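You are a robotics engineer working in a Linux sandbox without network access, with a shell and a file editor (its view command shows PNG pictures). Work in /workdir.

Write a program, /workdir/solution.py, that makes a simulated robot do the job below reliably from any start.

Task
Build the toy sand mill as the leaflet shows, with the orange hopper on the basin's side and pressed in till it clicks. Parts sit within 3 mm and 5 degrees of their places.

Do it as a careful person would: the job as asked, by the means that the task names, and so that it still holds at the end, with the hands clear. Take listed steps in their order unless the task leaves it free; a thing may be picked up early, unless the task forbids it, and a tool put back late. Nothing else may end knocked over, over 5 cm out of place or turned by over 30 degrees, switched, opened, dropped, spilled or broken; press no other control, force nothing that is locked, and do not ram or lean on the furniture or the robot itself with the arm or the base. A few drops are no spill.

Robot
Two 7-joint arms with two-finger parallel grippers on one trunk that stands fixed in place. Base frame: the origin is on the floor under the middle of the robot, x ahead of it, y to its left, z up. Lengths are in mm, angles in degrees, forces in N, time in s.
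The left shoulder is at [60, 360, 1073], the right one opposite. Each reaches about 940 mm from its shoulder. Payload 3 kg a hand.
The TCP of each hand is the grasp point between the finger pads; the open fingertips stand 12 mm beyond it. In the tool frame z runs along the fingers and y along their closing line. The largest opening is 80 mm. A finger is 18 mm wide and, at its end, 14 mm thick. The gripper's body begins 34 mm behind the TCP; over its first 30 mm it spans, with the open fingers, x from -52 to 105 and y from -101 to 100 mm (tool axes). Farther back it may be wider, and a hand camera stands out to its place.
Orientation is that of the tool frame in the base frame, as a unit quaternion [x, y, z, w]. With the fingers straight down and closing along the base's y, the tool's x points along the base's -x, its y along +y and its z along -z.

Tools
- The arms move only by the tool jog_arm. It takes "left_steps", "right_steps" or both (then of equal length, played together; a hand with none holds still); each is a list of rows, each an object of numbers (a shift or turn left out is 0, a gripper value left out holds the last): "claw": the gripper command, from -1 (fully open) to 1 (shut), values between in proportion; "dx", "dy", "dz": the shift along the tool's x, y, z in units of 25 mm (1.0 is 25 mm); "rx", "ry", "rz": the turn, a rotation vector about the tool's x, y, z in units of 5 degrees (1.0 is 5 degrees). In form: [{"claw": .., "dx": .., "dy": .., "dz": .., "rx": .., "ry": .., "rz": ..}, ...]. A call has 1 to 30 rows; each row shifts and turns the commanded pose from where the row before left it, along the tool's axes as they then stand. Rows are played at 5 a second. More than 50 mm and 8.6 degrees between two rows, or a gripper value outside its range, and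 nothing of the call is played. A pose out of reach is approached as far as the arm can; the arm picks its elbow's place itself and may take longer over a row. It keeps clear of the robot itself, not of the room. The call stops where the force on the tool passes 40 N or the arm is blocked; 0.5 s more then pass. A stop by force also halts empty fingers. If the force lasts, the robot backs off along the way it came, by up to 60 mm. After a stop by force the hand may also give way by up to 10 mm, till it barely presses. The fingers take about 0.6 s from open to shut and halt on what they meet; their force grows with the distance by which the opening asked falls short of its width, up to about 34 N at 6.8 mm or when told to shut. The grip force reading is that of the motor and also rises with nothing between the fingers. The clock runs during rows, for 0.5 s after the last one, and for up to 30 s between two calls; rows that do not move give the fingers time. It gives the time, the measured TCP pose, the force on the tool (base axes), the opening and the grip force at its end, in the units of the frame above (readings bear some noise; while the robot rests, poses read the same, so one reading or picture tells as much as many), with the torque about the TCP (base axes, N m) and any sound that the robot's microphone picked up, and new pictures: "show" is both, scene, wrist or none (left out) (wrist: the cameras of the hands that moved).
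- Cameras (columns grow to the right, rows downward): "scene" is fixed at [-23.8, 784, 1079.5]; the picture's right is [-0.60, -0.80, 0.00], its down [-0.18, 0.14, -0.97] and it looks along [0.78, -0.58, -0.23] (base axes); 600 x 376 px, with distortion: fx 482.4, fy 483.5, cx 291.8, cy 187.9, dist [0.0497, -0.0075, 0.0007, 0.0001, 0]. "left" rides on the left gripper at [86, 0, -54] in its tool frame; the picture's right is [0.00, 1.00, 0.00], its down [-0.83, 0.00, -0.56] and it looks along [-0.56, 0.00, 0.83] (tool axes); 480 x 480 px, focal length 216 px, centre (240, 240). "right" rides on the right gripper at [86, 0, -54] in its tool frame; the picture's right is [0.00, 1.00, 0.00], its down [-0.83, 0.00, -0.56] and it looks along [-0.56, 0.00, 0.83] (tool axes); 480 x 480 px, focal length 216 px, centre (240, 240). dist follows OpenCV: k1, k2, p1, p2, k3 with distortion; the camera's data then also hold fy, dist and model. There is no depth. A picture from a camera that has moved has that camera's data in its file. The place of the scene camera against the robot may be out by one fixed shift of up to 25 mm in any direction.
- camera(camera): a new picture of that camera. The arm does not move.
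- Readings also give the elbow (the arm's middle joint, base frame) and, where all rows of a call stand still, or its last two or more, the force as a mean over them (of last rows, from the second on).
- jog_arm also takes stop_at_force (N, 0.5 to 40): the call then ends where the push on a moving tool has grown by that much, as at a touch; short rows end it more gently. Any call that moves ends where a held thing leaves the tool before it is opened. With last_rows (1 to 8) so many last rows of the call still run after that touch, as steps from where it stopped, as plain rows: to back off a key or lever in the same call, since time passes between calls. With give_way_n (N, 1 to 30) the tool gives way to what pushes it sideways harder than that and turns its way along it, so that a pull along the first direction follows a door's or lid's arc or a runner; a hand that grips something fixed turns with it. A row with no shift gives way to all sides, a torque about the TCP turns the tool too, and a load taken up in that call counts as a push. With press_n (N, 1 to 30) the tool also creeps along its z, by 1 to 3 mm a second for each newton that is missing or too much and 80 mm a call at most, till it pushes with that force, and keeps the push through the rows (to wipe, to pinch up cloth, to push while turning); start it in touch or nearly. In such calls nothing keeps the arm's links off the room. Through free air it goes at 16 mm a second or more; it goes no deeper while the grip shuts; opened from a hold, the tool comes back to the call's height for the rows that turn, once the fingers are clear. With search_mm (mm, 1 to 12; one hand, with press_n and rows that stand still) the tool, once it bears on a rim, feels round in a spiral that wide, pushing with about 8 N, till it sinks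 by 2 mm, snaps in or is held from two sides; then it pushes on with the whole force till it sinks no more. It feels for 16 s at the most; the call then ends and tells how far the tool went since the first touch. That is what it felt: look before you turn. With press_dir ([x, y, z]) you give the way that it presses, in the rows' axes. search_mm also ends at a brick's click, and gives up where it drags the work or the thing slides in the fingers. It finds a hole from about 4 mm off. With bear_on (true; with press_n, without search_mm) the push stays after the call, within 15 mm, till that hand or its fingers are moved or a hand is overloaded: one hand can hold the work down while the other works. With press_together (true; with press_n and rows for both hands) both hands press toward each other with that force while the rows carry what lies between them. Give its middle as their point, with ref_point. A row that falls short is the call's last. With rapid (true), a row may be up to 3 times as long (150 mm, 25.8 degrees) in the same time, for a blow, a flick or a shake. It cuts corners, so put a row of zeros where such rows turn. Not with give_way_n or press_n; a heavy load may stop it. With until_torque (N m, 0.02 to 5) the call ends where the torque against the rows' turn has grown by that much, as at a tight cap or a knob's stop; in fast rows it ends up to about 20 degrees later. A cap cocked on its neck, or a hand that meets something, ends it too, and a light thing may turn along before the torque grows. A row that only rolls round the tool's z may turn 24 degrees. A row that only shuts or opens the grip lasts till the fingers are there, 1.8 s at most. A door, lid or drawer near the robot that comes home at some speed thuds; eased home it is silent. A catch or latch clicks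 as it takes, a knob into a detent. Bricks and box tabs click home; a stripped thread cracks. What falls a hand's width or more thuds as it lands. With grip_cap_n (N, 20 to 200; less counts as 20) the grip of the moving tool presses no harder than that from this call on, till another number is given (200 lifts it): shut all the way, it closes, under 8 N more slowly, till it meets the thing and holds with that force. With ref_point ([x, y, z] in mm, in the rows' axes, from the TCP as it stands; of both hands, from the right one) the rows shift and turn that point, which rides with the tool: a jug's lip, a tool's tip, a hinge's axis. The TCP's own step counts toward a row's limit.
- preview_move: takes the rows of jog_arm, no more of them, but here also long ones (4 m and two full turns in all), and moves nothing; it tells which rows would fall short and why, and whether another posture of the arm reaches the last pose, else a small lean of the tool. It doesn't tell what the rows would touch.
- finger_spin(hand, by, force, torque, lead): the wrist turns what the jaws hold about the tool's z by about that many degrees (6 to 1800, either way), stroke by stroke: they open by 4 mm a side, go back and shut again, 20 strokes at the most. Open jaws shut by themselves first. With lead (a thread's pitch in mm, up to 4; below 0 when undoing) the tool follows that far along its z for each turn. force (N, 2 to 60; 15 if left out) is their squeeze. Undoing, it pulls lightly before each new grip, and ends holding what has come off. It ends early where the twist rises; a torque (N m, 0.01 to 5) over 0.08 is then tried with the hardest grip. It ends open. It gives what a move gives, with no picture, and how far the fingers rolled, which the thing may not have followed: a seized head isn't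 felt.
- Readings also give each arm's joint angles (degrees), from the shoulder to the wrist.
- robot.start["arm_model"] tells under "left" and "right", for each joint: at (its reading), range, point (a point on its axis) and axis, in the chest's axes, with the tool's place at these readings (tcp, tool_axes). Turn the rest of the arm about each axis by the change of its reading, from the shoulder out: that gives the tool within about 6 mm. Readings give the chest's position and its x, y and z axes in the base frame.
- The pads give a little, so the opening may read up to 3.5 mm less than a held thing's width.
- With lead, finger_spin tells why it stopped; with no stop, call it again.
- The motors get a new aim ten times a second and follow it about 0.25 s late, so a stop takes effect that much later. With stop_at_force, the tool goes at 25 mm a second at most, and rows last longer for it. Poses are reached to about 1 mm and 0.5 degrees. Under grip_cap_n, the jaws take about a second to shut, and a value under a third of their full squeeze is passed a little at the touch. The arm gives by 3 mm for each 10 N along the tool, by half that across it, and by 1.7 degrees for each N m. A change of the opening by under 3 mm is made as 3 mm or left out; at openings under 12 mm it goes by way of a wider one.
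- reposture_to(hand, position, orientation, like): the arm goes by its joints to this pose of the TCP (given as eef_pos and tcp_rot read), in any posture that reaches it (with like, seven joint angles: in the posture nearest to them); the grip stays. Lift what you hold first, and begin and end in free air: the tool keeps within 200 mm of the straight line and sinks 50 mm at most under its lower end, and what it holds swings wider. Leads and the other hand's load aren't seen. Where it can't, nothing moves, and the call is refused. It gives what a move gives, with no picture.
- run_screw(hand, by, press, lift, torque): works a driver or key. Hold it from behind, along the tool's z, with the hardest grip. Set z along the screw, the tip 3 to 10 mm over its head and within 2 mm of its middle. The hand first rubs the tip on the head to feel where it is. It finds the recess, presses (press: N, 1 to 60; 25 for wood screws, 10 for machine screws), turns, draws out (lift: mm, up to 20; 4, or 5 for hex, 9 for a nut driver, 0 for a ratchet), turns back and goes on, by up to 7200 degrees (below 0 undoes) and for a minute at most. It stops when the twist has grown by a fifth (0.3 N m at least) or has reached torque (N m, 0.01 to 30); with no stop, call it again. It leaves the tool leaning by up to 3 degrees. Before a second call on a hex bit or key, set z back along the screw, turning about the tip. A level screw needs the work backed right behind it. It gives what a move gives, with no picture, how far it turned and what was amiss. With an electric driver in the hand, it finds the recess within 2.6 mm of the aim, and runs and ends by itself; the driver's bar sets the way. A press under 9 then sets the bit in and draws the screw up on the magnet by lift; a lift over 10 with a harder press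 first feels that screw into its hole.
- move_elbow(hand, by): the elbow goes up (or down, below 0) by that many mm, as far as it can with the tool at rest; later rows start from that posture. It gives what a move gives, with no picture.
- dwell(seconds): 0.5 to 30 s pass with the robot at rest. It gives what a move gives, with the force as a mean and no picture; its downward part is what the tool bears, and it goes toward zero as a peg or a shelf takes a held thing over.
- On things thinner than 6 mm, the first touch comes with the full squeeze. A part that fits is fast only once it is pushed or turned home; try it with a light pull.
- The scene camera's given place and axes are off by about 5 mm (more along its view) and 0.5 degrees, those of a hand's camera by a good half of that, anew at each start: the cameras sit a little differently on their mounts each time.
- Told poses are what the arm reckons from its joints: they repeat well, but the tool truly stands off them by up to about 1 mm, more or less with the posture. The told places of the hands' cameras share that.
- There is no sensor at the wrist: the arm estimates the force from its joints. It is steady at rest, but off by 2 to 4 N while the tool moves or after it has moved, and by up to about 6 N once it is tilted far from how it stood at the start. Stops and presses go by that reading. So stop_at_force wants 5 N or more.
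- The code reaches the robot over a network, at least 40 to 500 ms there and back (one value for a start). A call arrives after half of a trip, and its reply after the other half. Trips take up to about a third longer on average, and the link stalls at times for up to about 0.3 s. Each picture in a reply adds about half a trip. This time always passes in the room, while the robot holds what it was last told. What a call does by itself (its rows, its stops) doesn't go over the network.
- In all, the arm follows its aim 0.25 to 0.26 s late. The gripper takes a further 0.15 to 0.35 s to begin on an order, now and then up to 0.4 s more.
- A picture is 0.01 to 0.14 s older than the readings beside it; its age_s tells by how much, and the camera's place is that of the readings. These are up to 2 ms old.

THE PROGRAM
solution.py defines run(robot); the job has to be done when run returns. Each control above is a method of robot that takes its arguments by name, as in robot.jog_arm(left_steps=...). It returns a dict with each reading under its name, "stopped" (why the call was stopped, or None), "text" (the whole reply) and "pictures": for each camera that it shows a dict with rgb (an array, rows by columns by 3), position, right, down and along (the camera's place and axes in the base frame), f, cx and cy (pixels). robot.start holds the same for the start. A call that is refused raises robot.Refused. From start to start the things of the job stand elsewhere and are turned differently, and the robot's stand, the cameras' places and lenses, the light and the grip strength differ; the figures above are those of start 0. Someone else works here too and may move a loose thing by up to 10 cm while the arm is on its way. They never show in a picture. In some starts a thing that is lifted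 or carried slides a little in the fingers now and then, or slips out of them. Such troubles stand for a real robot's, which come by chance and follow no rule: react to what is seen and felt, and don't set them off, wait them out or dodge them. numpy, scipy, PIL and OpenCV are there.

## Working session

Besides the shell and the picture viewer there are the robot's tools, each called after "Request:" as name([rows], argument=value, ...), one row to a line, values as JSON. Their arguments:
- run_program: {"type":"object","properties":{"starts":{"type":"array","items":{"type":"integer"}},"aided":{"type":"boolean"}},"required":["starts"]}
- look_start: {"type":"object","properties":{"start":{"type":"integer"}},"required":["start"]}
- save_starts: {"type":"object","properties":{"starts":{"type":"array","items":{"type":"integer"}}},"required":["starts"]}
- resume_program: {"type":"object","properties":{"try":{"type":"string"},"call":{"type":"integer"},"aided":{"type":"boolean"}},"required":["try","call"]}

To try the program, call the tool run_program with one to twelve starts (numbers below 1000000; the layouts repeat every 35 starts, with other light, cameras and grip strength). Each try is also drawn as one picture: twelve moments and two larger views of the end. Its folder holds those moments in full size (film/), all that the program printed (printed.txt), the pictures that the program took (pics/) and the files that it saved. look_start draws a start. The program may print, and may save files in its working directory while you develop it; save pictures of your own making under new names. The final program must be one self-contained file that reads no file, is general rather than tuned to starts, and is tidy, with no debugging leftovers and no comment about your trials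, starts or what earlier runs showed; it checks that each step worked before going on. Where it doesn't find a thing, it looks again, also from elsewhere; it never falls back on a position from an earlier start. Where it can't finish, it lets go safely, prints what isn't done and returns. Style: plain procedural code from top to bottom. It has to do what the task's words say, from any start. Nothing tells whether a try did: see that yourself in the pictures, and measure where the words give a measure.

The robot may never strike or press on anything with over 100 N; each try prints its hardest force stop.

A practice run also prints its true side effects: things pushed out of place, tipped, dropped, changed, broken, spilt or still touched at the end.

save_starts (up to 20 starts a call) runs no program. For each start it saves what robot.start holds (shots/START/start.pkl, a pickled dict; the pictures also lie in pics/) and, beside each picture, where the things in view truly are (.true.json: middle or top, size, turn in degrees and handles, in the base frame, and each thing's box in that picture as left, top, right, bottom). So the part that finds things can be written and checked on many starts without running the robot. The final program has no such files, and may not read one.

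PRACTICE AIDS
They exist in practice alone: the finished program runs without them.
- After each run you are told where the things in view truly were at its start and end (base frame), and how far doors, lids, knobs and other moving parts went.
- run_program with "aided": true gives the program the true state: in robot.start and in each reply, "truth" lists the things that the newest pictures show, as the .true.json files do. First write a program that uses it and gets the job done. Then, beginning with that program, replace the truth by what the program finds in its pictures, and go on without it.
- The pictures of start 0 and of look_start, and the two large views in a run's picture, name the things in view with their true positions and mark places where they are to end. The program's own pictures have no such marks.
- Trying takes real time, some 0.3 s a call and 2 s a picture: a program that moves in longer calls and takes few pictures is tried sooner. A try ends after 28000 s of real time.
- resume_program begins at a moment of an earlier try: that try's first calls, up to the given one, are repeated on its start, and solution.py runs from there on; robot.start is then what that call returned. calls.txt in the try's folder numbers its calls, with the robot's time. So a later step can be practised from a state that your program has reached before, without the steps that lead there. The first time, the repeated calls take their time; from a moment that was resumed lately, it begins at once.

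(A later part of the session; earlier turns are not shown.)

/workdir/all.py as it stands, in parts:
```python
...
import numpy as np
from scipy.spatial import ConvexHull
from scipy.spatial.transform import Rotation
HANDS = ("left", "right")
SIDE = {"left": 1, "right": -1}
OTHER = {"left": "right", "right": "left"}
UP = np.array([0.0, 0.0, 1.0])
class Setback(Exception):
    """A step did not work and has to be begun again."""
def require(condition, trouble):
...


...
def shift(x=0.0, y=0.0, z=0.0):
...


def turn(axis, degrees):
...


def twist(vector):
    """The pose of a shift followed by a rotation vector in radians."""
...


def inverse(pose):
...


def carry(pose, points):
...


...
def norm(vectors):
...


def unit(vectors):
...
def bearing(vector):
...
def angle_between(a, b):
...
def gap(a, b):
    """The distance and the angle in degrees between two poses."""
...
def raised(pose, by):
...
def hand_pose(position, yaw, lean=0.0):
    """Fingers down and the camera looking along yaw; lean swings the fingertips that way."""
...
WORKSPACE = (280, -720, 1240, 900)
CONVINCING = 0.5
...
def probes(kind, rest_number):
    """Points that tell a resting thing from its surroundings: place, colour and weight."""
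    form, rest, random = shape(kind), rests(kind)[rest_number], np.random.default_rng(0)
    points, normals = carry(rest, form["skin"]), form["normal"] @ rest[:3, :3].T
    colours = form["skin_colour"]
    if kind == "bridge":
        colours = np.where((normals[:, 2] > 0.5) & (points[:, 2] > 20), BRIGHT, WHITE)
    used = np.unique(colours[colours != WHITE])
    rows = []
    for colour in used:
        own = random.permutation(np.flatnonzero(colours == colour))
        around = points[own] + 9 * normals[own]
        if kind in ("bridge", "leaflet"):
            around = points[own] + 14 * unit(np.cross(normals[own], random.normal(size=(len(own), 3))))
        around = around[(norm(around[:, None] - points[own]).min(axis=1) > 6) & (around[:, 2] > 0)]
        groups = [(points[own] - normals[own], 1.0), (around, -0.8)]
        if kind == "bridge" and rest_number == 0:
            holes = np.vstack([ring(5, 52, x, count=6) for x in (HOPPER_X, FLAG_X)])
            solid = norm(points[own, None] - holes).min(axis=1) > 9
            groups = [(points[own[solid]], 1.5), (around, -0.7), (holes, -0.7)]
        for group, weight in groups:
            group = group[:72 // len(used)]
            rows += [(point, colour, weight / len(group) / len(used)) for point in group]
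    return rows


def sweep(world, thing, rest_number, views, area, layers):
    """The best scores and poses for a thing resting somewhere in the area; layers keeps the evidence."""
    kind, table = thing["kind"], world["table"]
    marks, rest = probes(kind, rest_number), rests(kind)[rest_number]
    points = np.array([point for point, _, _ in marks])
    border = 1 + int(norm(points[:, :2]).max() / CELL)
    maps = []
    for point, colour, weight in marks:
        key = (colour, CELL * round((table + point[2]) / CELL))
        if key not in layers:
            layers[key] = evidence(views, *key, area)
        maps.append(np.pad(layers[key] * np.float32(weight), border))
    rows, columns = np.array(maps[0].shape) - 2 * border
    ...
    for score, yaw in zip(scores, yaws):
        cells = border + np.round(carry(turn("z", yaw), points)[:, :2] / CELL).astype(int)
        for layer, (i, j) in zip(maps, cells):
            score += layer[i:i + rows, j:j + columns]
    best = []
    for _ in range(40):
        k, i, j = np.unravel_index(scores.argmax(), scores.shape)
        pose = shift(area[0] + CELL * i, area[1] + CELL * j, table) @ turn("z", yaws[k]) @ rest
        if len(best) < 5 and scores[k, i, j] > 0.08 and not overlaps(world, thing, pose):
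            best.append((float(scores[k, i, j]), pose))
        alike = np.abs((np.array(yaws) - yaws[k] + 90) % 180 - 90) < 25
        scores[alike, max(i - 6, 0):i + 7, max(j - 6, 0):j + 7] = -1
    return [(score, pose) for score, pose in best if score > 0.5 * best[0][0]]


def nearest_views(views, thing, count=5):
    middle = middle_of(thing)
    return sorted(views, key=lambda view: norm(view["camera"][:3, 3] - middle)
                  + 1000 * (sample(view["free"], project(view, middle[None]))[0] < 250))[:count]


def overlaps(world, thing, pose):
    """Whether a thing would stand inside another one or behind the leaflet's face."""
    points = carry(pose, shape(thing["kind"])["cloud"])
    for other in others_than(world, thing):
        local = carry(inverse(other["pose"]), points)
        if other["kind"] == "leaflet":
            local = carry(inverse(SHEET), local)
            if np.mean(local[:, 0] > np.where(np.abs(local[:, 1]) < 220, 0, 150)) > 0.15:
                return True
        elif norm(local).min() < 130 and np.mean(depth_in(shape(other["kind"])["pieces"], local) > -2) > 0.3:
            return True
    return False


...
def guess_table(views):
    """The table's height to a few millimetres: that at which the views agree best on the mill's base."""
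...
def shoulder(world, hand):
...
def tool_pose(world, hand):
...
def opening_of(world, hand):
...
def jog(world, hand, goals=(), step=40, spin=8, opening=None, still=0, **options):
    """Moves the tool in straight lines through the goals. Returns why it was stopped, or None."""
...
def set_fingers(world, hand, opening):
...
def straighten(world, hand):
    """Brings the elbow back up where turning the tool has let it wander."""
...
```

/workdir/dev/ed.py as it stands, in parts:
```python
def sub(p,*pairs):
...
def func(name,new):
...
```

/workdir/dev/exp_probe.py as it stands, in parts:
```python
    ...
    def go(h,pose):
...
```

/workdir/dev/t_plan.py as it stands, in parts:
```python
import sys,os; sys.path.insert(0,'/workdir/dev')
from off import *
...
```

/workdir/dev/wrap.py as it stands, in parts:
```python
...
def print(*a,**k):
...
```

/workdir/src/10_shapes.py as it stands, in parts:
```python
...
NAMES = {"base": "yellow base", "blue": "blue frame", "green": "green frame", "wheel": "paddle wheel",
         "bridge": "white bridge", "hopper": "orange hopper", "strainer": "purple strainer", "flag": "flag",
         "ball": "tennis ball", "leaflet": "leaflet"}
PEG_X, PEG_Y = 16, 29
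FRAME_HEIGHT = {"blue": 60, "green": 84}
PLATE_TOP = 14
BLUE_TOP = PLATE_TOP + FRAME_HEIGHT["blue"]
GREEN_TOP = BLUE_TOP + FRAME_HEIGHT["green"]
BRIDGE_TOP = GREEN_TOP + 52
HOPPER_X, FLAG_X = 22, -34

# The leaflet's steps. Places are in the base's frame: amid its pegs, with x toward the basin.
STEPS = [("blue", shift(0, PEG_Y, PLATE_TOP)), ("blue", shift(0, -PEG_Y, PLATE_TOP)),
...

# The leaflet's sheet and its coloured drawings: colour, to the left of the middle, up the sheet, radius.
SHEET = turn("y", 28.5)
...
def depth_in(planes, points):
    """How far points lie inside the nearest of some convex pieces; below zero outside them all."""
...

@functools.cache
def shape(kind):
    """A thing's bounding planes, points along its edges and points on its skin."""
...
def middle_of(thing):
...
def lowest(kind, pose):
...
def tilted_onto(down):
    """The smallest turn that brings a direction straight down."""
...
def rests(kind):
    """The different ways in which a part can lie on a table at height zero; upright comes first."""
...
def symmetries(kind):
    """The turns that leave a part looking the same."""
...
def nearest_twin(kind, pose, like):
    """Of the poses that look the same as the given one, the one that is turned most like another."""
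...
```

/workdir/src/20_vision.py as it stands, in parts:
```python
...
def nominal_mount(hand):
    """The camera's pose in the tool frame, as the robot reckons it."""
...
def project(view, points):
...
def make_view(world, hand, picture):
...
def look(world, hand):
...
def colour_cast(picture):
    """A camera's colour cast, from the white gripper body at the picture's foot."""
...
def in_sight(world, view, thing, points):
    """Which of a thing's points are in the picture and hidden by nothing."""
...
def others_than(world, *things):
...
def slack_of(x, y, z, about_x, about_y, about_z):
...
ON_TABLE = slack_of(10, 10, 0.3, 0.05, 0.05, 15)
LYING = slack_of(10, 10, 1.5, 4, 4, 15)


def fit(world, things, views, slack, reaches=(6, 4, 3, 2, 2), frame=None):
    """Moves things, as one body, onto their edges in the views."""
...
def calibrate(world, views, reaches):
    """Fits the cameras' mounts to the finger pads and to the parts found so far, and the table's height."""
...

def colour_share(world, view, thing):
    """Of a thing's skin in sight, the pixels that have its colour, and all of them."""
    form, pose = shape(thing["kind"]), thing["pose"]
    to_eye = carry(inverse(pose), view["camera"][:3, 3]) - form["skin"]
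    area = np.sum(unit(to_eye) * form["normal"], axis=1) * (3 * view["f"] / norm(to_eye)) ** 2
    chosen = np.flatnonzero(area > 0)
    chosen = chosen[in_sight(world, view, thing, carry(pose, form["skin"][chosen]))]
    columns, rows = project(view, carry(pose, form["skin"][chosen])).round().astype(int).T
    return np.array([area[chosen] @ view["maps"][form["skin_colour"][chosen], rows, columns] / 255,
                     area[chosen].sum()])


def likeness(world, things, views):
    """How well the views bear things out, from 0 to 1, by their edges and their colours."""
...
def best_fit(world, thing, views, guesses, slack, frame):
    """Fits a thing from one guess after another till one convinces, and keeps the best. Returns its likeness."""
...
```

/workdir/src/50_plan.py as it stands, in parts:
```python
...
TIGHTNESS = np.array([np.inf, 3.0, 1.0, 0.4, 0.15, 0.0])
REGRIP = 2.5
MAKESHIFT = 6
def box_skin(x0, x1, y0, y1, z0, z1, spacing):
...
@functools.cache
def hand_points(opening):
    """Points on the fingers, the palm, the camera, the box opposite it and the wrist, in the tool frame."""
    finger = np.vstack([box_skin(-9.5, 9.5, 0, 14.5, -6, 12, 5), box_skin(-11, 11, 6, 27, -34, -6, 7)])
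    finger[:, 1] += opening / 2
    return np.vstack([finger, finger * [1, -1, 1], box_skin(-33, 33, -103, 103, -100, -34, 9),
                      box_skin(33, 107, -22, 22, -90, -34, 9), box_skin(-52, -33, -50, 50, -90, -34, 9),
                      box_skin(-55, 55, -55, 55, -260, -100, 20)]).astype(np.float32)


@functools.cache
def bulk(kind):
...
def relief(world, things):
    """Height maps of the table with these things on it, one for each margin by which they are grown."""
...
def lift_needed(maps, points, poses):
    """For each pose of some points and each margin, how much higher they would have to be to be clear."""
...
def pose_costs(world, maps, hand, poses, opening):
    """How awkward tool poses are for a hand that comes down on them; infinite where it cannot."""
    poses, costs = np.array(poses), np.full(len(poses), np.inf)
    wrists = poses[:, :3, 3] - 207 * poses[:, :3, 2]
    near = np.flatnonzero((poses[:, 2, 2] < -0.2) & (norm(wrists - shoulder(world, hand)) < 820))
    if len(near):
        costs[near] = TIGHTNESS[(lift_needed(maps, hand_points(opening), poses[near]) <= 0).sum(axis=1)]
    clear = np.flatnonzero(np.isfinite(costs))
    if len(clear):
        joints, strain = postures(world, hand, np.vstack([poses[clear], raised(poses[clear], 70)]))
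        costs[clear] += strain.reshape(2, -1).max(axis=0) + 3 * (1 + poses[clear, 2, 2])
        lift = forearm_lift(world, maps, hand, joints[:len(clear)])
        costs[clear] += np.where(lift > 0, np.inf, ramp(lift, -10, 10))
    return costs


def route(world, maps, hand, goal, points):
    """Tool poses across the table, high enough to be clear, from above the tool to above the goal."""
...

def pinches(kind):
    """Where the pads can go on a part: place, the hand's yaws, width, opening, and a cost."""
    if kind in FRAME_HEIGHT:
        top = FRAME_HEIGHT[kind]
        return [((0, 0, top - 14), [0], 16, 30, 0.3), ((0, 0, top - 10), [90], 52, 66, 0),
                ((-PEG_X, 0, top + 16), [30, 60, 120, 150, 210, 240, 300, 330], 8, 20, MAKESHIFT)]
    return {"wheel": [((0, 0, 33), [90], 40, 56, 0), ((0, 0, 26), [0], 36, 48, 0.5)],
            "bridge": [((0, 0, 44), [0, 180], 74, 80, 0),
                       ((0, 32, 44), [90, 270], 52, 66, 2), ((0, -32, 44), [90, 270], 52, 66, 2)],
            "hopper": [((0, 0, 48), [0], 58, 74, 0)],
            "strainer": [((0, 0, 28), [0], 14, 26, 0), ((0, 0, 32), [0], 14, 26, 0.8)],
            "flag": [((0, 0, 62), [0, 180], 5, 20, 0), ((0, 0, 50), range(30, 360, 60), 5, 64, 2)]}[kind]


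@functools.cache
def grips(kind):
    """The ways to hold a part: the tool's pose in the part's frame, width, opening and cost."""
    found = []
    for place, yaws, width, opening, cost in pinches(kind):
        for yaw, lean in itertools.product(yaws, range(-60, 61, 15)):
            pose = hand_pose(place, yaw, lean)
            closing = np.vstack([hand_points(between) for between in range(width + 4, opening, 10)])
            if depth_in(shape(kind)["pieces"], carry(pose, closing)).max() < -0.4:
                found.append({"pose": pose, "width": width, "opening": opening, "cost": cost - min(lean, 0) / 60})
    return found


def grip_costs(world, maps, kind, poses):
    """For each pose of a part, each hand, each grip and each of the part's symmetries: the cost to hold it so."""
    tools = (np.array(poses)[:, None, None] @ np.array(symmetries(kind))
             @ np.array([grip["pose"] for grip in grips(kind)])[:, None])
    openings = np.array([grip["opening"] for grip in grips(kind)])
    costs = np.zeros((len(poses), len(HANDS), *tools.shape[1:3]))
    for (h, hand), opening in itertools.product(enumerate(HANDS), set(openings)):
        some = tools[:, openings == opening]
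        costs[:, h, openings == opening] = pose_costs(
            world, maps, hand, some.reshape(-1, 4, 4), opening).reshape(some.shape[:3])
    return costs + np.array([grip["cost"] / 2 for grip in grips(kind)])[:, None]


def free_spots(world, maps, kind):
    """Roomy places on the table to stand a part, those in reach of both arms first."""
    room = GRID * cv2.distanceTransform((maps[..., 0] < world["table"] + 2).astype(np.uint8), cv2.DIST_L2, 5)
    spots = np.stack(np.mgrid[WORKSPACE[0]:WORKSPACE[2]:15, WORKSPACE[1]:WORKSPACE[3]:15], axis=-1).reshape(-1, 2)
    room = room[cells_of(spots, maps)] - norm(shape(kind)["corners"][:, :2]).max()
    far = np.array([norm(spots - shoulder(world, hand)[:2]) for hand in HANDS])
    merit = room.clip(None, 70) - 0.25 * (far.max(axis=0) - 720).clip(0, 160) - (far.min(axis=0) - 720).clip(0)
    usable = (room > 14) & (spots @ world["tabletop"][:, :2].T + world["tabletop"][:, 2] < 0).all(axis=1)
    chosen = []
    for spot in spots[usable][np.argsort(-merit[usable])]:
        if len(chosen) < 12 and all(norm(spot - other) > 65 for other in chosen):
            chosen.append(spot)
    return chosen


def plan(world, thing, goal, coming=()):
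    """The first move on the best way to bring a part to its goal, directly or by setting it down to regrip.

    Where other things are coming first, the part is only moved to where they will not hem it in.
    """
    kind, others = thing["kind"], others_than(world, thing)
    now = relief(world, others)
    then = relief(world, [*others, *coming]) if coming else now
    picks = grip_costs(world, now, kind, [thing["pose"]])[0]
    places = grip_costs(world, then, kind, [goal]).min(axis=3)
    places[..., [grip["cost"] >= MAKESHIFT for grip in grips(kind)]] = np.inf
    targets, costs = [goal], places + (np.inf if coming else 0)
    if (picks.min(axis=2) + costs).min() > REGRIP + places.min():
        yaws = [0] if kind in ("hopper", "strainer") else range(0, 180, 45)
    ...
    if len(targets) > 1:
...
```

```bash
cd /workdir && cp -r src /tmp/src_011 && python3 - <<'E'
import sys; sys.path.insert(0,'/workdir/dev')
from ed import *
s=open('src/10_shapes.py').read()
a=s.index("# The leaflet's steps."); b=s.index("# The leaflet's sheet")
s=s[:a]+'''# The leaflet's steps: a part, what bears it, and its place in the base's frame, which lies amid
# the base's pegs with x toward the basin.
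STEPS = [("blue", "base", shift(0, PEG_Y, PLATE_TOP)),
         ("blue", "base", shift(0, -PEG_Y, PLATE_TOP)),
         ("wheel", "blue", shift(0, 0, BLUE_TOP - 8)),
         ("green", "blue", shift(0, PEG_Y, BLUE_TOP)),
         ("green", "blue", shift(0, -PEG_Y, BLUE_TOP)),
         ("wheel", "green", shift(0, 0, GREEN_TOP - 8)),
         ("bridge", "green", shift(0, 0, GREEN_TOP)),
         ("hopper", "bridge", shift(HOPPER_X, 0, BRIDGE_TOP - 13)),
         ("strainer", "hopper", shift(HOPPER_X, 0, BRIDGE_TOP + 31)),
         ("flag", "bridge", shift(FLAG_X, 0, BRIDGE_TOP - 11))]

'''+s[b:]
s=s.rstrip('\n')+'''


def upward_axis(thing):
    """Where a thing's top points; a wheel's top is between its highest paddles."""
    return max(((thing["pose"] @ twin)[:3, 2] for twin in symmetries(thing["kind"])), key=lambda axis: axis[2])


@functools.cache
def tumbles(kind):
    """A spread of the ways in which a part may lean on other things or lie on them."""
    downs = []
    for down in unit(np.random.default_rng(0).normal(size=(400, 3))):
        twins = np.array(symmetries(kind))[:, :3, :3] @ down
        if all((twins @ other).max() < 0.93 for other in downs):
            downs.append(down)
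    return [raised(pose, lift - lowest(kind, pose)) for pose in map(tilted_onto, downs) for lift in (2, 16)]


'''
open('src/10_shapes.py','w').write(s)

func('colour_share','''
def colour_share(world, view, thing):
    """The pixels of a thing's skin that show its colour, those in sight, and those that face the camera."""
    form, pose = shape(thing["kind"]), thing["pose"]
    to_eye = carry(inverse(pose), view["camera"][:3, 3]) - form["skin"]
    area = np.sum(unit(to_eye) * form["normal"], axis=1).clip(0) * (3 * view["f"] / norm(to_eye)) ** 2
    chosen = np.flatnonzero(area)
    chosen = chosen[in_sight(world, view, thing, carry(pose, form["skin"][chosen]))]
    columns, rows = project(view, carry(pose, form["skin"][chosen])).round().astype(int).T
    return np.array([area[chosen] @ view["maps"][form["skin_colour"][chosen], rows, columns] / 255,
                     area[chosen].sum(), area.sum()])
''')
sub('20','LYING = slack_of(10, 10, 1.5, 4, 4, 15)\n','LYING = slack_of(10, 10, 1.5, 4, 4, 15)\nANYHOW = slack_of(10, 10, 10, 15, 15, 15)\n')
sub('30','''@functools.cache
def probes(kind, rest_number):''','def probes(kind, rest):',
'form, rest, random = shape(kind), rests(kind)[rest_number], np.random.default_rng(0)','form, random = shape(kind), np.random.default_rng(0)',
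'''        around = around[(norm(around[:, None] - points[own]).min(axis=1) > 6) & (around[:, 2] > 0)]
''','''        around = around[(KDTree(points[own]).query(around)[0] > 6) & (around[:, 2] > 0)]
''',
'kind == "bridge" and rest_number == 0','kind == "bridge" and rest[2, 2] > 0.9',
'def sweep(world, thing, rest_number,','def sweep(world, thing, rest,',
'''    kind, table = thing["kind"], world["table"]
    marks, rest = probes(kind, rest_number), rests(kind)[rest_number]
''','''    kind, table, marks = thing["kind"], world["table"], probes(thing["kind"], rest)
''',
'''        if len(best) < 5 and scores[k, i, j] > 0.08 and not overlaps(world, thing, pose):
            best.append((float(scores[k, i, j]), pose))
''','''        if len(best) == count or scores[k, i, j] < 0.08:
            break
        if not overlaps(world, thing, pose):
            best.append((float(scores[k, i, j]), pose))
''','views, area, layers):','views, area, layers, count):',
'    for other in others_than(world, thing):\n        local','    for other in others_than(world, *body_of(world, thing)):\n        local',
'def nearest_views(','''def body_of(world, thing):
    """A thing with all that moves with it: the base takes along what is built on it."""
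    return world["mill"] if thing is world["mill"][0] else [thing]


def put(world, thing, pose, lost=False):
    """Notes where a thing is, or where it was last if it is lost."""
    for part in body_of(world, thing):
        part["pose"], part["lost"] = pose if part is thing else pose @ part["place"], lost


def nearest_views(''')
sub('00','import ConvexHull','import ConvexHull, KDTree')
func('hunt','''
def try_out(world, thing, views, candidates, slack):
    """Fits a thing from candidate poses, each also turned about. Returns ranks, likenesses and poses."""
    trials, body = [], body_of(world, thing)
    for score, pose in sorted(candidates, key=lambda candidate: -candidate[0])[:10]:
        centre = shift(*carry(pose, shape(thing["kind"])["middle"]))
        for yaw in (0, 180) if thing["kind"] in ("bridge", "base") or pose[2, 2] < 0.9 else (0,):
            put(world, thing, centre @ turn("z", yaw) @ inverse(centre) @ pose)
            near = nearest_views(views, thing)
            fit(world, body, near, slack, (12, 9, 7, 5, 4, 3, 2))
            if not overlaps(world, thing, thing["pose"]):
                match = likeness(world, body, near)
                trials.append((match + 0.5 * score, match, thing["pose"]))
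    return trials


def hunt(world, thing, views, area=WORKSPACE, fallen=False):
    """Searches the views for a thing. Where it shows nowhere convincingly, it stays lost at the likeliest place."""
    kind, last, layers, trials = thing["kind"], thing["pose"], {}, []
    searches = [(rests(kind)[:1], 5, ON_TABLE)]
    if fallen and len(rests(kind)) > 1:
        searches = [(rests(kind), 3, LYING), (tumbles(kind), 1, ANYHOW)]
        if kind == STEPS[len(world["mill"]) - 1][0]:
            seat = nearest_twin(kind, world["mill"][0]["pose"] @ STEPS[len(world["mill"]) - 1][2], last)
            trials += try_out(world, thing, views, [(0, pose) for pose in (last, seat, raised(seat, 10))], ANYHOW)
    for ways, count, slack in searches:
        if all(match < 0.7 for _, match, _ in trials):
            found = [best for rest in ways for best in sweep(world, thing, rest, views, area, layers, count)]
            if kind == "leaflet":
                trials += [(2 * score, 2 * score, pose) for score, pose in found]
            else:
                trials += try_out(world, thing, views, found, slack)
    _, match, pose = max([(0.25, 0, last), *trials], key=lambda trial: trial[0] + (trial[1] > CONVINCING))
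    put(world, thing, pose, lost=match < CONVINCING)
    return match
''')

func('hand_points','''
def hand_points(opening):
    """Points on the fingers, the palm, the camera, the box opposite it and the wrist, in the tool frame."""
    finger = np.vstack([box_skin(-9.5, 9.5, 0, 14.5, -6, 12, 5), box_skin(-11, 11, 6, 27, -34, -6, 7)])
    finger[:, 1] += opening / 2
    return np.vstack([finger, finger * [1, -1, 1], box_skin(-33, 33, -103, 103, -100, -34, 9),
                      box_skin(33, 98, -22, 22, -90, -47, 9), box_skin(108, 109, -22, 22, -90, -58, 9),
                      box_skin(-52, -33, -50, 50, -90, -41, 9),
                      box_skin(-55, 55, -55, 55, -260, -100, 20)]).astype(np.float32)
''')
s=open('src/50_plan.py').read()
a=s.index("def pinches"); b=s.index("def free_spots")
s=s[:a]+'''def pinches(kind):
    """Where the pads can go on a standing part: place, the hand's yaws, width, opening, and a cost."""
    if kind in FRAME_HEIGHT:
        top = FRAME_HEIGHT[kind]
        return [((0, 0, top - 19), [90], 52, 66, 0), ((0, 0, top - 10), [90], 52, 66, 1),
                ((0, 0, top - 19), [0], 16, 30, 0.3), ((0, 0, top - 13), [0], 16, 30, 1),
                ((-PEG_X, 0, top + 16), [30, 60, 120, 150, 210, 240, 300, 330], 8, 20, MAKESHIFT)]
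    return {"wheel": [((0, 0, 20), [90], 32, 56, 0), ((0, 0, 31), [90], 40, 56, 1), ((0, 0, 23), [0], 36, 48, 1)],
            "bridge": [((0, 0, 30), [0, 180], 74, 80, 0), ((0, 0, 44), [0, 180], 74, 80, 1),
                       ((0, 32, 44), [90, 270], 52, 66, 3), ((0, -32, 44), [90, 270], 52, 66, 3)],
            "hopper": [((0, 0, 43), [0], 58, 74, 0), ((0, 0, 49), [0], 58, 74, 1)],
            "strainer": [((0, 0, 28), [0], 14, 26, 0), ((0, 0, 32), [0], 14, 26, 1)],
            "flag": [((0, 0, 62), [0, 180], 5, 20, 0), ((0, 0, 50), range(30, 360, 60), 5, 64, 2)]}[kind]


def rescue_pinches(kind):
    """Where the fingertips can go on a fallen part: place, the hand's yaws, width and opening."""
    if kind in FRAME_HEIGHT:
        top = FRAME_HEIGHT[kind]
        return [((0, 0, top - 22), [90], 52, 68), ((0, 0, 14), [90], 52, 68), ((0, 0, top - 22), [0], 16, 32)]
    return {"wheel": [((0, 0, 26), [90], 40, 56), ((0, 28, 0), [90, 120, 270, 300], 7, 22)],
            "bridge": [((0, 0, 30), [0, 180], 74, 80), ((36, 0, 45), [0, 180], 42, 58),
                       ((-42, 0, 45), [0, 180], 42, 58), ((0, 29, 22), [90, 270], 52, 68),
                       ((0, -29, 22), [90, 270], 52, 68)],
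            "hopper": [((0, 0, 44), [0], 58, 74), ((0, 0, 7), [0], 23, 40)],
            "strainer": [((0, 0, 11), [0], 58, 74), ((0, 0, 22), [0], 14, 28)],
            "flag": [((0, 0, 11), range(0, 360, 12), 20, 34)]}[kind]


def hits(kind, tool, points):
    return depth_in(shape(kind)["pieces"], carry(tool, points[norm(points) < 90])).max() > -0.4


def can_close(kind, tool, width, opening):
    return not hits(kind, tool, np.vstack([hand_points(between) for between in range(width + 4, opening, 10)]))


@functools.cache
def grips(kind):
    """The ways to hold a standing part: the tool's pose in the part's frame, width, opening and cost.

    A lean that lifts the camera costs more, as the part then hides its place.
    """
    return [{"pose": hand_pose(place, yaw, lean), "width": width, "opening": opening,
             "cost": cost - min(lean, 0) / 60}
            for place, yaws, width, opening, cost in pinches(kind)
            for yaw, lean in itertools.product(yaws, range(-60, 61, 15))
            if can_close(kind, hand_pose(place, yaw, lean), width, opening)]


def landing(kind, tool, opening):
    """The most upright way to put a part on the table with a given grip, and its cost."""
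    rights_itself = {"flag": 15, "strainer": 60, "bridge": 15}.get(kind, 0)
    for tilt, way in itertools.product([*range(0, rights_itself + 1, 15), 90], (1, -1)):
        rest = twist([0, 0, 0, *(np.radians(way * tilt) * tool[:3, 1])])
        rest = shift(*-carry(rest, shape(kind)["middle"])[:2], -lowest(kind, rest)) @ rest
        if (rest @ tool)[2, 2] < -0.4 and carry(rest @ tool, hand_points(opening))[:, 2].min() > 2:
            return rest, tilt / 30 if tilt < 90 else 4 * REGRIP
    return None, np.inf


@functools.cache
def rescue_grips(kind):
    """The ways to hold a fallen part, each with the rest on the table that it leads to."""
    found = []
    for place, yaws, width, opening in rescue_pinches(kind):
        for yaw, lean, back in itertools.product(yaws, range(-180, 180, 15), (4, 13)):
            tool = hand_pose(place, yaw, lean) @ shift(z=-back)
            rest, cost = landing(kind, tool, opening)
            bites = all(hits(kind, tool, box_skin(-7, 7, y, y, -4, 8, 1.5)) for y in (width / 2 - 2, 2 - width / 2))
            if np.isfinite(cost) and bites and can_close(kind, tool, width, opening):
                found.append({"pose": tool, "width": width, "opening": opening, "cost": cost + back / 10,
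                              "rest": rest})
    return found


def entry_to(tool, distance=30):
    """The pose from which the open fingers come down on both sides of a part."""
    return shift(*(distance * unit(UP - tool[:3, 1] * tool[2, 1]))) @ tool


def grip_costs(world, maps, kind, poses, choice=grips):
    """For each pose of a part, each hand, each grip and each of the part's symmetries: the cost to hold it so."""
    tools = (np.array(poses)[:, None, None] @ np.array(symmetries(kind))
             @ np.array([grip["pose"] for grip in choice(kind)])[:, None])
    openings = np.array([grip["opening"] for grip in choice(kind)])
    costs = np.zeros((len(poses), len(HANDS), *tools.shape[1:3]))
    for (h, hand), opening in itertools.product(enumerate(HANDS), set(openings)):
        some = tools[:, openings == opening]
        costs[:, h, openings == opening] = pose_costs(
            world, maps, hand, some.reshape(-1, 4, 4), opening).reshape(some.shape[:3])
    return costs + np.array([grip["cost"] / 2 for grip in choice(kind)])[:, None]


'''+s[b:]
s=s.replace('def plan(world','''def plan_rescue(world, thing):
    """The best move to stand a fallen part up again or, failing that, to lay it where there is room for that."""
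    kind, maps, moves = thing["kind"], relief(world, others_than(world, thing)), [{"cost": np.inf}]
    spots = [shift(*spot, world["table"]) @ turn("z", yaw)
             for spot in free_spots(world, maps, kind) for yaw in range(0, 360, 45)]
    picks = grip_costs(world, maps, kind, [thing["pose"]], rescue_grips)[0]
    picks += np.array([grip["cost"] / 2 for grip in rescue_grips(kind)])[:, None]
    for h, g, twin in zip(*np.unravel_index(np.argsort(picks, axis=None), picks.shape)):
        if len(moves) > 12 or np.isinf(picks[h, g, twin]) or not spots:
            break
        grip, pose = rescue_grips(kind)[g], thing["pose"] @ symmetries(kind)[twin]
        way_in = [inverse(pose) @ entry_to(pose @ grip["pose"], distance) for distance in range(0, 31, 3)]
        if not any(hits(kind, tool, hand_points(grip["opening"])) for tool in way_in):
            targets = np.array(spots) @ grip["rest"]
            costs = pose_costs(world, maps, HANDS[h], targets @ grip["pose"], grip["opening"])
            costs += 2 * targets[:, 0, 2] + np.linspace(0, 1.5, len(spots))
            moves.append({"cost": picks[h, g, twin] + costs.min(), "thing": thing, "hand": HANDS[h],
                          "grip": grip, "from": pose, "to": targets[costs.argmin()], "final": False})
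    return min(moves, key=lambda move: move["cost"])


def plan(world''').replace('''    kind, others = thing["kind"], others_than(world, thing)
    now =''','''    if angle_between(upward_axis(thing), UP) > 15:
        return plan_rescue(world, thing)
    kind, others = thing["kind"], others_than(world, thing)
    now =''').replace('''    if len(near):
        costs[near] = TIGHTNESS[(lift_needed(maps, hand_points(opening), poses[near]) <= 0).sum(axis=1)]
''','''    for batch in (near[first:first + 200] for first in range(0, len(near), 200)):
        costs[batch] = TIGHTNESS[(lift_needed(maps, hand_points(opening), poses[batch]) <= 0).sum(axis=1)]
''').replace("3 * (1 + poses[clear, 2, 2])","3 * (1 + poses[clear, 2, 2] + np.abs(poses[clear, 2, 1]))")
open('src/50_plan.py','w').write(s)
E
cat > src/60_task.py <<'E'
def loose_parts(world):
    return [thing for thing in others_than(world, *world["mill"]) if thing["kind"] not in ("ball", "leaflet")]


def steps_ahead(world):
    """The parts still to be added, as things that stand in their places."""
    base = world["mill"][0]["pose"]
    return [{"kind": kind, "pose": base @ place} for kind, _, place in STEPS[len(world["mill"]) - 1:]]


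def stand(world, thing):
    """Levels a thing that stands upright on the table. Returns whether it does."""
    kind, up, centre = thing["kind"], upward_axis(thing), shift(*middle_of(thing))
    level = centre @ tilted_onto(-up) @ inverse(centre) @ thing["pose"]
    stands = angle_between(up, UP) < 6 and abs(world["table"] - lowest(kind, level)) < 4
    if stands:
        put(world, thing, raised(level, world["table"] - lowest(kind, level)))
    return stands


def plan_aside(world, thing, keep_free=()):
    """Plans to move a part to where it can be had when its turn comes, away from the given things."""
    ahead = steps_ahead(world)
    last = max(k for k, step in enumerate(ahead) if step["kind"] == thing["kind"])
    zones = [{"kind": "ball", "pose": shift(*other["pose"][:2, 3], world["table"])} for other in keep_free]
    return plan(world, thing, ahead[last]["pose"], ahead[:last] + zones)


def plan_next(world, thing):
    """Plans to build a part in if it is its turn, else to move it aside."""
    step = steps_ahead(world)[0]
    return plan(world, thing, step["pose"]) if step["kind"] == thing["kind"] else plan_aside(world, thing)


def with_room(world, thing, planner):
    """The planner's move for a part or, where neighbours hem the part in, a move that takes one of them away."""
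    move, removed = planner(world, thing), []
    eased, centres = move["cost"], np.array([middle_of(thing), world["mill"][0]["pose"][:3, 3]])
    for neighbour in sorted(loose_parts(world), key=lambda part: min(norm(centres - middle_of(part)) * [1, 1.5]))[1:]:
        if eased + REGRIP * len(removed) < move["cost"] or REGRIP * (len(removed) + 1) > move["cost"]:
            break
        neighbour["lost"] = True
        removed.append(neighbour)
        eased = planner(world, thing)["cost"]
    for neighbour in removed:
        neighbour["lost"] = False
    for neighbour in reversed(removed if eased + REGRIP * len(removed) < move["cost"] else []):
        aside = plan_aside(world, neighbour, [thing, neighbour])
        if aside["cost"] + eased < move["cost"]:
            return {**aside, "cost": aside["cost"] + eased}
    return move


def next_move(world):
    """The leaflet's next step, unless a part lies amiss or would be hemmed in by the growing mill."""
    ahead, loose = steps_ahead(world), loose_parts(world)
    fixed = others_than(world, *loose)
    maps = [relief(world, fixed + ahead[:count]) for count in range(len(ahead))]
    urgent = [(thing, plan_next) for thing in sorted(loose, key=lambda part: -middle_of(part)[2])
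              if not stand(world, thing)]
    for thing in loose:
        last = max(k for k, step in enumerate(ahead) if step["kind"] == thing["kind"])
        now, soon, then = (grip_costs(world, maps[count], thing["kind"], [thing["pose"]]).min()
                           for count in (0, min(1, last), last))
        if then > now + REGRIP and soon > now + 0.3:
            urgent.append((thing, plan_aside))
    for thing, planner in urgent:
        move = with_room(world, thing, planner)
        if np.isfinite(move["cost"]):
            return move
    moves = [with_room(world, thing, plan_next) for thing in loose if thing["kind"] == ahead[0]["kind"]]
    move = min(moves, key=lambda move: move["cost"], default={"cost": np.inf})
    require(np.isfinite(move["cost"]), f"there is no way to get at the {NAMES[ahead[0]['kind']]}")
    return move


# ---------------------------------------------------------------- moving about and keeping watch

def travel(world, hand, goal, opening=None):
    """Goes up and across to the goal, or as far above it as is clear of all things, if there is a way."""
    if world["busy"] != hand:
        park(world, world["busy"])
        world["busy"] = hand
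    points, step = [hand_points(round(opening_of(world, hand))), hand_points(opening or 0)], 45
    if world["held"]:
        load = carry(world["held"]["in_hand"], shape(world["held"]["kind"])["cloud"])
        points, step = points + [load, load - 15 * goal[2, :3]], 20
    maps = relief(world, others_than(world, world["held"]))
    if any(thing["lost"] for thing in world["things"]):
        maps = maps.clip(world["table"] + (300 if world["mill"][-1]["lost"] else 110))
    path = route(world, maps, hand, goal, np.vstack(points))
    if path:
        require(not jog(world, hand, path[:1], step=20), "the hand was stopped on its way up")
        for leg in np.array_split(path[1:], 1 + len(path) // 18):
            require(not jog(world, hand, leg, step, opening=opening, still=2), "the hand was stopped on its way")
            straighten(world, hand)
    return bool(path)


def park(world, hand):
    require(travel(world, hand, hand_pose(world["chest"] + [350, SIDE[hand] * 480, 30], 0), 80),
            f"the {hand} hand has no way back")


def look_over(world):
    """Views of the whole table from high up."""
    views = []
    for hand in (OTHER[world["busy"]], world["busy"]):
        for aside, yaw in ((480, -35), (170, 0)):
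            place = world["chest"] + [510, SIDE[hand] * aside, -10]
            if travel(world, hand, hand_pose(place, SIDE[hand] * yaw, 10), 80):
                views.append(look(world, hand))
    return views


def look_around(world, point, hand=None, sides=(-70, 0, 70)):
    """Views of a place from several sides, and after each setback from other ones."""
    hand = hand or min(HANDS, key=lambda h: norm(point - shoulder(world, h)) + 150 * (h != world["busy"]))
    place, views = [*point[:2], max(world["table"] + 170, point[2] + 70)], []
    yaw = bearing(point - shoulder(world, hand)) - SIDE[hand] * 40 * (max(world["setbacks"] - 1, 0) % 4)
    for side in sides:
        for back in (50, 130, 210, 320):
            if travel(world, hand, hand_pose(place, yaw + side) @ shift(back), 80):
                views.append(look(world, hand))
                break
    return views


def survey(world):
    """Finds the table, the cameras' true mounts and the things."""
    views = [make_view(world, hand, world["robot"].start["pictures"][hand]) for hand in HANDS]
    calibrate(world, views, (14, 10, 7, 5, 3, 3))
    views += look_over(world)
    world["table"] = guess_table(views) + 3
    for batch in (world["things"][:5], world["things"]):
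        for thing in batch:
            if thing["lost"]:
                hunt(world, thing, views)
        calibrate(world, views, (8, 6, 4, 3, 3, 2, 2))
    places = np.array([thing["pose"][:3, 3] for thing in loose_parts(world)])
    require(len(places) > 3, "the mill's parts are not in sight")
    for hand in (world["busy"], OTHER[world["busy"]]):
        nearest = np.argsort(norm(places - shoulder(world, hand)))[:4]
        views += look_around(world, places[nearest].mean(axis=0) + 120 * UP, hand, (-80, 80))
    calibrate(world, views, (6, 4, 3, 3, 2, 2))
    for thing in world["things"]:
        if thing["lost"]:
            hunt(world, thing, views)
    world["tabletop"] = ConvexHull([thing["pose"][:2, 3] for thing in others_than(world)]).equations


def follow(world, thing, views, turning=True):
    """Fits a loose thing, or the base with all that is built on it, to new views. Returns the likeness."""
    slack = ON_TABLE if stand(world, thing) else LYING
    fit(world, body_of(world, thing), views, slack * np.repeat([1, 1 if turning else 0.001], 3), (9, 6, 4, 3, 2, 2))
    return likeness(world, body_of(world, thing), views)


def review(world, views, target):
    """Checks whether the things around the hand's target still are where they were. Names those that are gone."""
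    names = []
    for thing in others_than(world, target, *world["mill"][1:]):
        body, before = body_of(world, thing), thing["pose"]
        near = [view for view in views if norm((before - view["tool"])[:2, 3]) < 260]
        coloured, seen, facing = sum((colour_share(world, v, part) for v in near for part in body), np.zeros(3))
        if thing["kind"] == "leaflet" or seen < 300 or likeness(world, body, near) > 0.4:
            continue
        match, plain = follow(world, thing, near), seen > max(0.65 * facing, 800)
        if match < 0.3 and (coloured < 0.4 * seen or (plain and thing["kind"] != "ball")):
            put(world, thing, before, lost=True)
            names.append(NAMES[thing["kind"]])
        elif match < 0.7 or not plain:
            put(world, thing, before)
    return names


def keep_watch(world, view, target):
    gone = review(world, [view], target)
    require(not gone, f"the {' and the '.join(gone)} left its place")


def find_again(world, thing):
    """Looks for a lost thing around where it was last, then all over the table."""
    x, y = middle_of(thing)[:2]
    views = look_around(world, np.array([x, y, world["table"]])) if x > WORKSPACE[0] else []
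    review(world, views, thing)
    if views:
        hunt(world, thing, views, (x - 220, y - 220, x + 220, y + 220), fallen=True)
    if thing["lost"]:
        hunt(world, thing, views + look_over(world), fallen=True)
    require(not thing["lost"], f"the {NAMES[thing['kind']]} is not in sight")


# ---------------------------------------------------------------- picking and placing

IN_FINGERS = slack_of(3, 0.4, 5, 1, 4, 1)
PLAY = slack_of(0.5, 0.5, 0.2, 0.1, 0.1, 0.7)
ENTRY = 12


def sight(world, move, view, turning=True):
    """Finds the part to be picked in a view. Returns the tool's pose for the grip."""
    thing, grip = move["thing"], move["grip"]
    thing["lost"] = follow(world, thing, [view], turning) < 0.4
    require(not thing["lost"], f"the {NAMES[thing['kind']]} left its place")
    tool = nearest_twin(thing["kind"], thing["pose"], move["from"]) @ grip["pose"]
    distance, angle = gap(tool, move["from"] @ grip["pose"])
    require(distance < 6 and angle < 10, f"the {NAMES[thing['kind']]} stands a little elsewhere")
    return raised(tool, max(0, world["table"] + 2 - carry(tool, hand_points(grip["opening"]))[:, 2].min()))


def pick_up(world, move):
    thing, hand, grip = move["thing"], move["hand"], move["grip"]
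    name, thing["pose"] = NAMES[thing["kind"]], move["from"]
    require(travel(world, hand, entry_to(thing["pose"] @ grip["pose"]), grip["opening"]),
            f"there is no way to the {name}")
    view = look(world, hand)
    tool = sight(world, move, view)
    keep_watch(world, view, thing)
    way_in = [raised(entry_to(tool), view["tool"][2, 3] - entry_to(tool)[2, 3]), entry_to(tool), tool]
    jog(world, hand, way_in, step=8, stop_at_force=8)
    view = look(world, hand)
    # From this close the flag's pole hides its pennant.
    off = inverse(view["tool"]) @ sight(world, move, view, turning=thing["kind"] != "flag")
    require(norm(off[:3, 3]) < 4, f"the fingers did not get round the {name}")
    thing["in_hand"] = shift(y=-off[1, 3]) @ inverse(view["tool"]) @ thing["pose"]
    set_fingers(world, hand, 0)
    thing["width"], thing["opening"] = opening_of(world, hand), grip["opening"]
    if abs(thing["width"] - grip["width"] + 0.5) > 3.5:
        thing["lost"] = True
        set_fingers(world, hand, grip["opening"])
        raise Setback(f"the fingers missed the {name}")
    world["held"] = thing
    jog(world, hand, [raised(world["aim"][hand], 16)], step=6)


def measure_held(world, view):
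    """Finds how the held part sits in the fingers. Returns whether it has slid.

    The picture tells a round part's tilt poorly, so it counts for them only after a clear slide.
    """
    thing, tool = world["held"], view["tool"]
    pose, before = thing["pose"], likeness(world, [thing], [view])
    frame = tool @ turn("y", bearing(tool[2, [2, 0]]))
    guesses = [frame @ shift(z=-down) @ turn("y", swing) @ inverse(frame) @ pose
               for swing in (0, 12, -12) for down in (0, 7, 14, 21, -7, -14)]
    gain = best_fit(world, thing, [view], guesses, IN_FINGERS, frame) - before
    points = shape(thing["kind"])["skin"]
    pixels = norm(project(view, carry(pose, points)) - project(view, carry(thing["pose"], points))).mean()
    slid = gain > 0.2 and pixels > 4
    if slid or (gain > 0.05 and thing["kind"] not in ("flag", "hopper")):
        thing["in_hand"] = inverse(tool) @ thing["pose"]
    thing["pose"] = tool @ thing["in_hand"]
    return slid


def bring_over(world, hand, goals):
    """Carries the held part to above the handiest of some poses, and returns that pose."""
    thing = world["held"]
    twins = np.array([goal @ twin for goal in goals for twin in symmetries(thing["kind"])]).reshape(-1, 4, 4)
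    tools = raised(twins @ inverse(thing["in_hand"]), 2)
    costs = pose_costs(world, relief(world, others_than(world, thing)), hand, tools, thing["opening"])
    costs += [0.001 * sum(gap(tool, world["aim"][hand])) for tool in tools]
    for k in np.argsort(costs)[:4]:
        if np.isfinite(costs[k]) and travel(world, hand, raised(tools[k], 25)):
            return twins[k]
    raise Setback(f"there is no way to put the {NAMES[thing['kind']]} down")


def let_go(world, hand):
    thing, world["held"] = world["held"], None
    thing["pose"] = tool_pose(world, hand) @ thing["in_hand"]
    set_fingers(world, hand, thing["opening"])
    jog(world, hand, [raised(world["aim"][hand], 55)], step=8, still=1)


def set_down(world, hand, goals):
    """Lowers the held part till it touches the table and lets it go."""
    thing = world["held"]
    goal = bring_over(world, hand, goals)
    view = look(world, hand)
    measure_held(world, view)
    keep_watch(world, view, thing)
    tool = goal @ inverse(thing["in_hand"])
    jog(world, hand, [raised(tool, view["tool"][2, 3] - tool[2, 3]), raised(tool, 8)], step=8, stop_at_force=7)
    jog(world, hand, [raised(tool, -8)], step=1.2, stop_at_force=5)
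    let_go(world, hand)
    thing["lost"] = follow(world, thing, [look(world, hand)]) < CONVINCING or not stand(world, thing)


def set_aside(world):
    """Puts the held part on a free piece of table, as upright as the grip allows."""
    thing = world["held"]
    rest, _ = landing(thing["kind"], inverse(thing["in_hand"]), thing["opening"])
    spots = free_spots(world, relief(world, others_than(world, thing)), thing["kind"])
    set_down(world, world["busy"], [shift(*spot, world["table"]) @ turn("z", yaw) @ rest
                                    for spot in spots for yaw in range(0, 360, 90)])


def locate(world, view, place):
    """Where the next part's place lies, going most by the parts that bear it."""
    mill = world["mill"]
    follow(world, mill[0], [view])
    bearers = [part for part in mill
               if part["kind"] == STEPS[len(mill) - 1][1] and part["place"][1, 3] * place[1, 3] > -PEG_Y]
    fit(world, bearers, [view], PLAY, (3, 2, 2), mill[0]["pose"] @ place)
    return bearers[0]["pose"] @ inverse(bearers[0]["place"]) @ place, likeness(world, bearers, [view])


def line_up(world, hand, place, height):
    """Looks at the held part and its place, and brings it to that height above. Returns the seated tool's pose."""
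    thing, view, base = world["held"], look(world, hand), world["mill"][0]
    slid = measure_held(world, view)
    require(not (slid and thing["kind"] in ("flag", "hopper")), f"the {NAMES[thing['kind']]} slid in the fingers")
    keep_watch(world, view, thing)
    seat, match = locate(world, view, place)
    if match < 0.3:
        put(world, base, base["pose"], lost=True)
        raise Setback("the mill left its place")
    tool = seat @ inverse(thing["in_hand"])
    above = raised(tool, max(height, view["tool"][2, 3] - tool[2, 3]))
    jog(world, hand, [above, raised(tool, height)], step=6, still=1, stop_at_force=7)
    return tool


def press(world, hand, force, rows, **options):
    jog(world, hand, still=rows, press_n=force, press_dir=(-world["aim"][hand][2, :3]).tolist(), **options)


def insert(world, hand, place):
    """Pushes the held part home in its place, feeling for it where it catches."""
    thing = world["held"]
    # The flag's socket overhangs the bridge's legs, so a push on it would tip the bridge.
    spare = 2 * (thing["kind"] == "flag")
    for attempt in range(4):
        line_up(world, hand, place, ENTRY + 5)
        tool = line_up(world, hand, place, ENTRY + 3)
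        jog(world, hand, [raised(tool, spare - 1.5)], step=2, stop_at_force=7)
        if tool_pose(world, hand)[2, 3] > tool[2, 3] + spare + 1:
            press(world, hand, 8, 8)
        if attempt > 1 and tool_pose(world, hand)[2, 3] > tool[2, 3] + 5:
            press(world, hand, 10, 3, search_mm=2 * attempt - 1)
        if thing["kind"] == "hopper" and tool_pose(world, hand)[2, 3] < tool[2, 3] + 6:
            for force in (20, 30, 30):
                press(world, hand, force, 12)
                if world["reading"].get("heard"):
                    return
        view = look(world, hand)
        measure_held(world, view)
        if thing["kind"] != "hopper" and thing["pose"][2, 3] < locate(world, view, place)[0][2, 3] + 3:
            return
        jog(world, hand, [raised(world["aim"][hand], 10)], step=4, still=1)
    raise Setback(f"the {NAMES[thing['kind']]} does not go home")


def misfit(world, thing, views, seat):
    """Fits a part on its own. Returns its distance and its angle from its seat, and its likeness."""
    spins = thing["kind"] == "wheel"
    guesses = [seat @ turn("y", spin) for spin in (range(0, 60, 8) if spins else [0])]
    match = best_fit(world, thing, views, guesses, slack_of(1, 1, 2, 1, 8 if spins else 1, 4), seat)
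    distance, angle = gap(nearest_twin(thing["kind"], thing["pose"], seat), seat)
    return distance, angle_between(thing["pose"][:3, 1], seat[:3, 1]) if spins else angle, match


def add_to_mill(world, hand):
    """Puts the held part in its place in the mill, lets go and checks that it sits right."""
    thing, base = world["held"], world["mill"][0]
    kind, _, place = STEPS[len(world["mill"]) - 1]
    place = inverse(base["pose"]) @ bring_over(world, hand, [base["pose"] @ place])
    insert(world, hand, place)
    let_go(world, hand)
    views = [look(world, hand)]
    for last in (False, True):
        if last:
            views += look_around(world, middle_of(thing), hand)
        follow(world, base, views)
        distance, angle, match = misfit(world, thing, views, base["pose"] @ place)
        sits = kind == "hopper" or (distance < 3 and angle < 3.5 and match > 0.45)
        if sits and (last or kind != "flag"):
            thing["place"] = inverse(base["pose"]) @ thing["pose"] if kind == "wheel" else place
            world["mill"].append(thing)
            return
    thing["lost"] = match < 0.45
    raise Setback(f"the {NAMES[kind]} does not sit right")


def make_a_move(world):
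    """Puts right what the last setback left, then brings one part nearer to its place."""
    if world["held"]:
        set_aside(world)
    for thing in [world["mill"][0], *world["things"]] * 2:
        if thing["lost"] and thing["kind"] not in ("ball", "leaflet"):
            find_again(world, thing)
    move = next_move(world)
    pick_up(world, move)
    if move["final"]:
        add_to_mill(world, move["hand"])
    else:
        set_down(world, move["hand"], [move["to"]])


def withdraw(world):
    if world["held"]:
        set_aside(world)
    park(world, world["busy"])


def persist(world, action, tries):
    """Does something, and again after each setback. Returns whether it worked."""
    for world["setbacks"] in range(tries):
        try:
            action(world)
            return True
        except (Setback, world["robot"].Refused) as trouble:
            print("Setback:", trouble)
    return False


def run(robot):
    kinds = ["leaflet", "green", "green", "blue", "blue", "wheel", "wheel", "ball", "base", "hopper",
             "strainer", "bridge", "flag"]
    things = [{"kind": kind, "pose": np.eye(4), "place": np.eye(4), "lost": True} for kind in kinds]
    world = {"robot": robot, "reading": robot.start, "arm": robot.start["arm_model"],
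             "chest": np.array(robot.start["chest position"], float), "busy": "right", "held": None,
             "mount": {hand: nominal_mount(hand) for hand in HANDS},
             "cast": {hand: colour_cast(robot.start["pictures"][hand]) for hand in HANDS},
             "table": 0, "things": things, "mill": [things[kinds.index("base")]]}
    world["aim"] = {hand: tool_pose(world, hand) for hand in HANDS}
    going = persist(world, survey, 3)
    for _ in range(40):
        if going and len(world["mill"]) <= len(STEPS):
            going = persist(world, make_a_move, 10)
    persist(world, withdraw, 3)
    for kind, _, _ in STEPS[len(world["mill"]) - 1:]:
        print(f"Not done: the {NAMES[kind]} is not in its place.")
E
cat > dev/t_resc.py <<'E'
import sys; sys.path.insert(0,'/workdir/dev')
from t_plan import *
import collections
for k in ('blue','green','wheel','bridge','hopper','strainer','flag'):
    t=time.time(); g=rescue_grips(k)
    print(k,len(grips(k)),len(g),round(time.time()-t,1),dict(collections.Counter((x['width'],round(angle_between(x['rest'][:3,2],UP))) for x in g)),[round(angle_between(upward_axis({'kind':k,'pose':r}),UP)) for r in rests(k)],len(tumbles(k)))
    print('   ',[(x['width'],round(x['pose'][2,3]),round(angle_between(x['pose'][:3,2],-UP))) for x in grips(k) if x['cost']<0.35 and x['pose'][2,0]<=0])
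E
export OMP_NUM_THREADS=1 OPENBLAS_NUM_THREADS=1; python3 dev/t_resc.py
```

```text
Traceback (most recent call last):
  File "<stdin>", line 54, in <module>
  File "/workdir/dev/ed.py", line 6, in sub
    assert s.count(a)==1,(p,a,s.count(a))
           ^^^^^^^^^^^^^
AssertionError: ('/workdir/src/30_find.py', 'views, area, layers):', 2)
Traceback (most recent call last):
  File "/workdir/dev/t_resc.py", line 5, in <module>
    t=time.time(); g=rescue_grips(k)
                     ^^^^^^^^^^^^
NameError: name 'rescue_grips' is not defined
```

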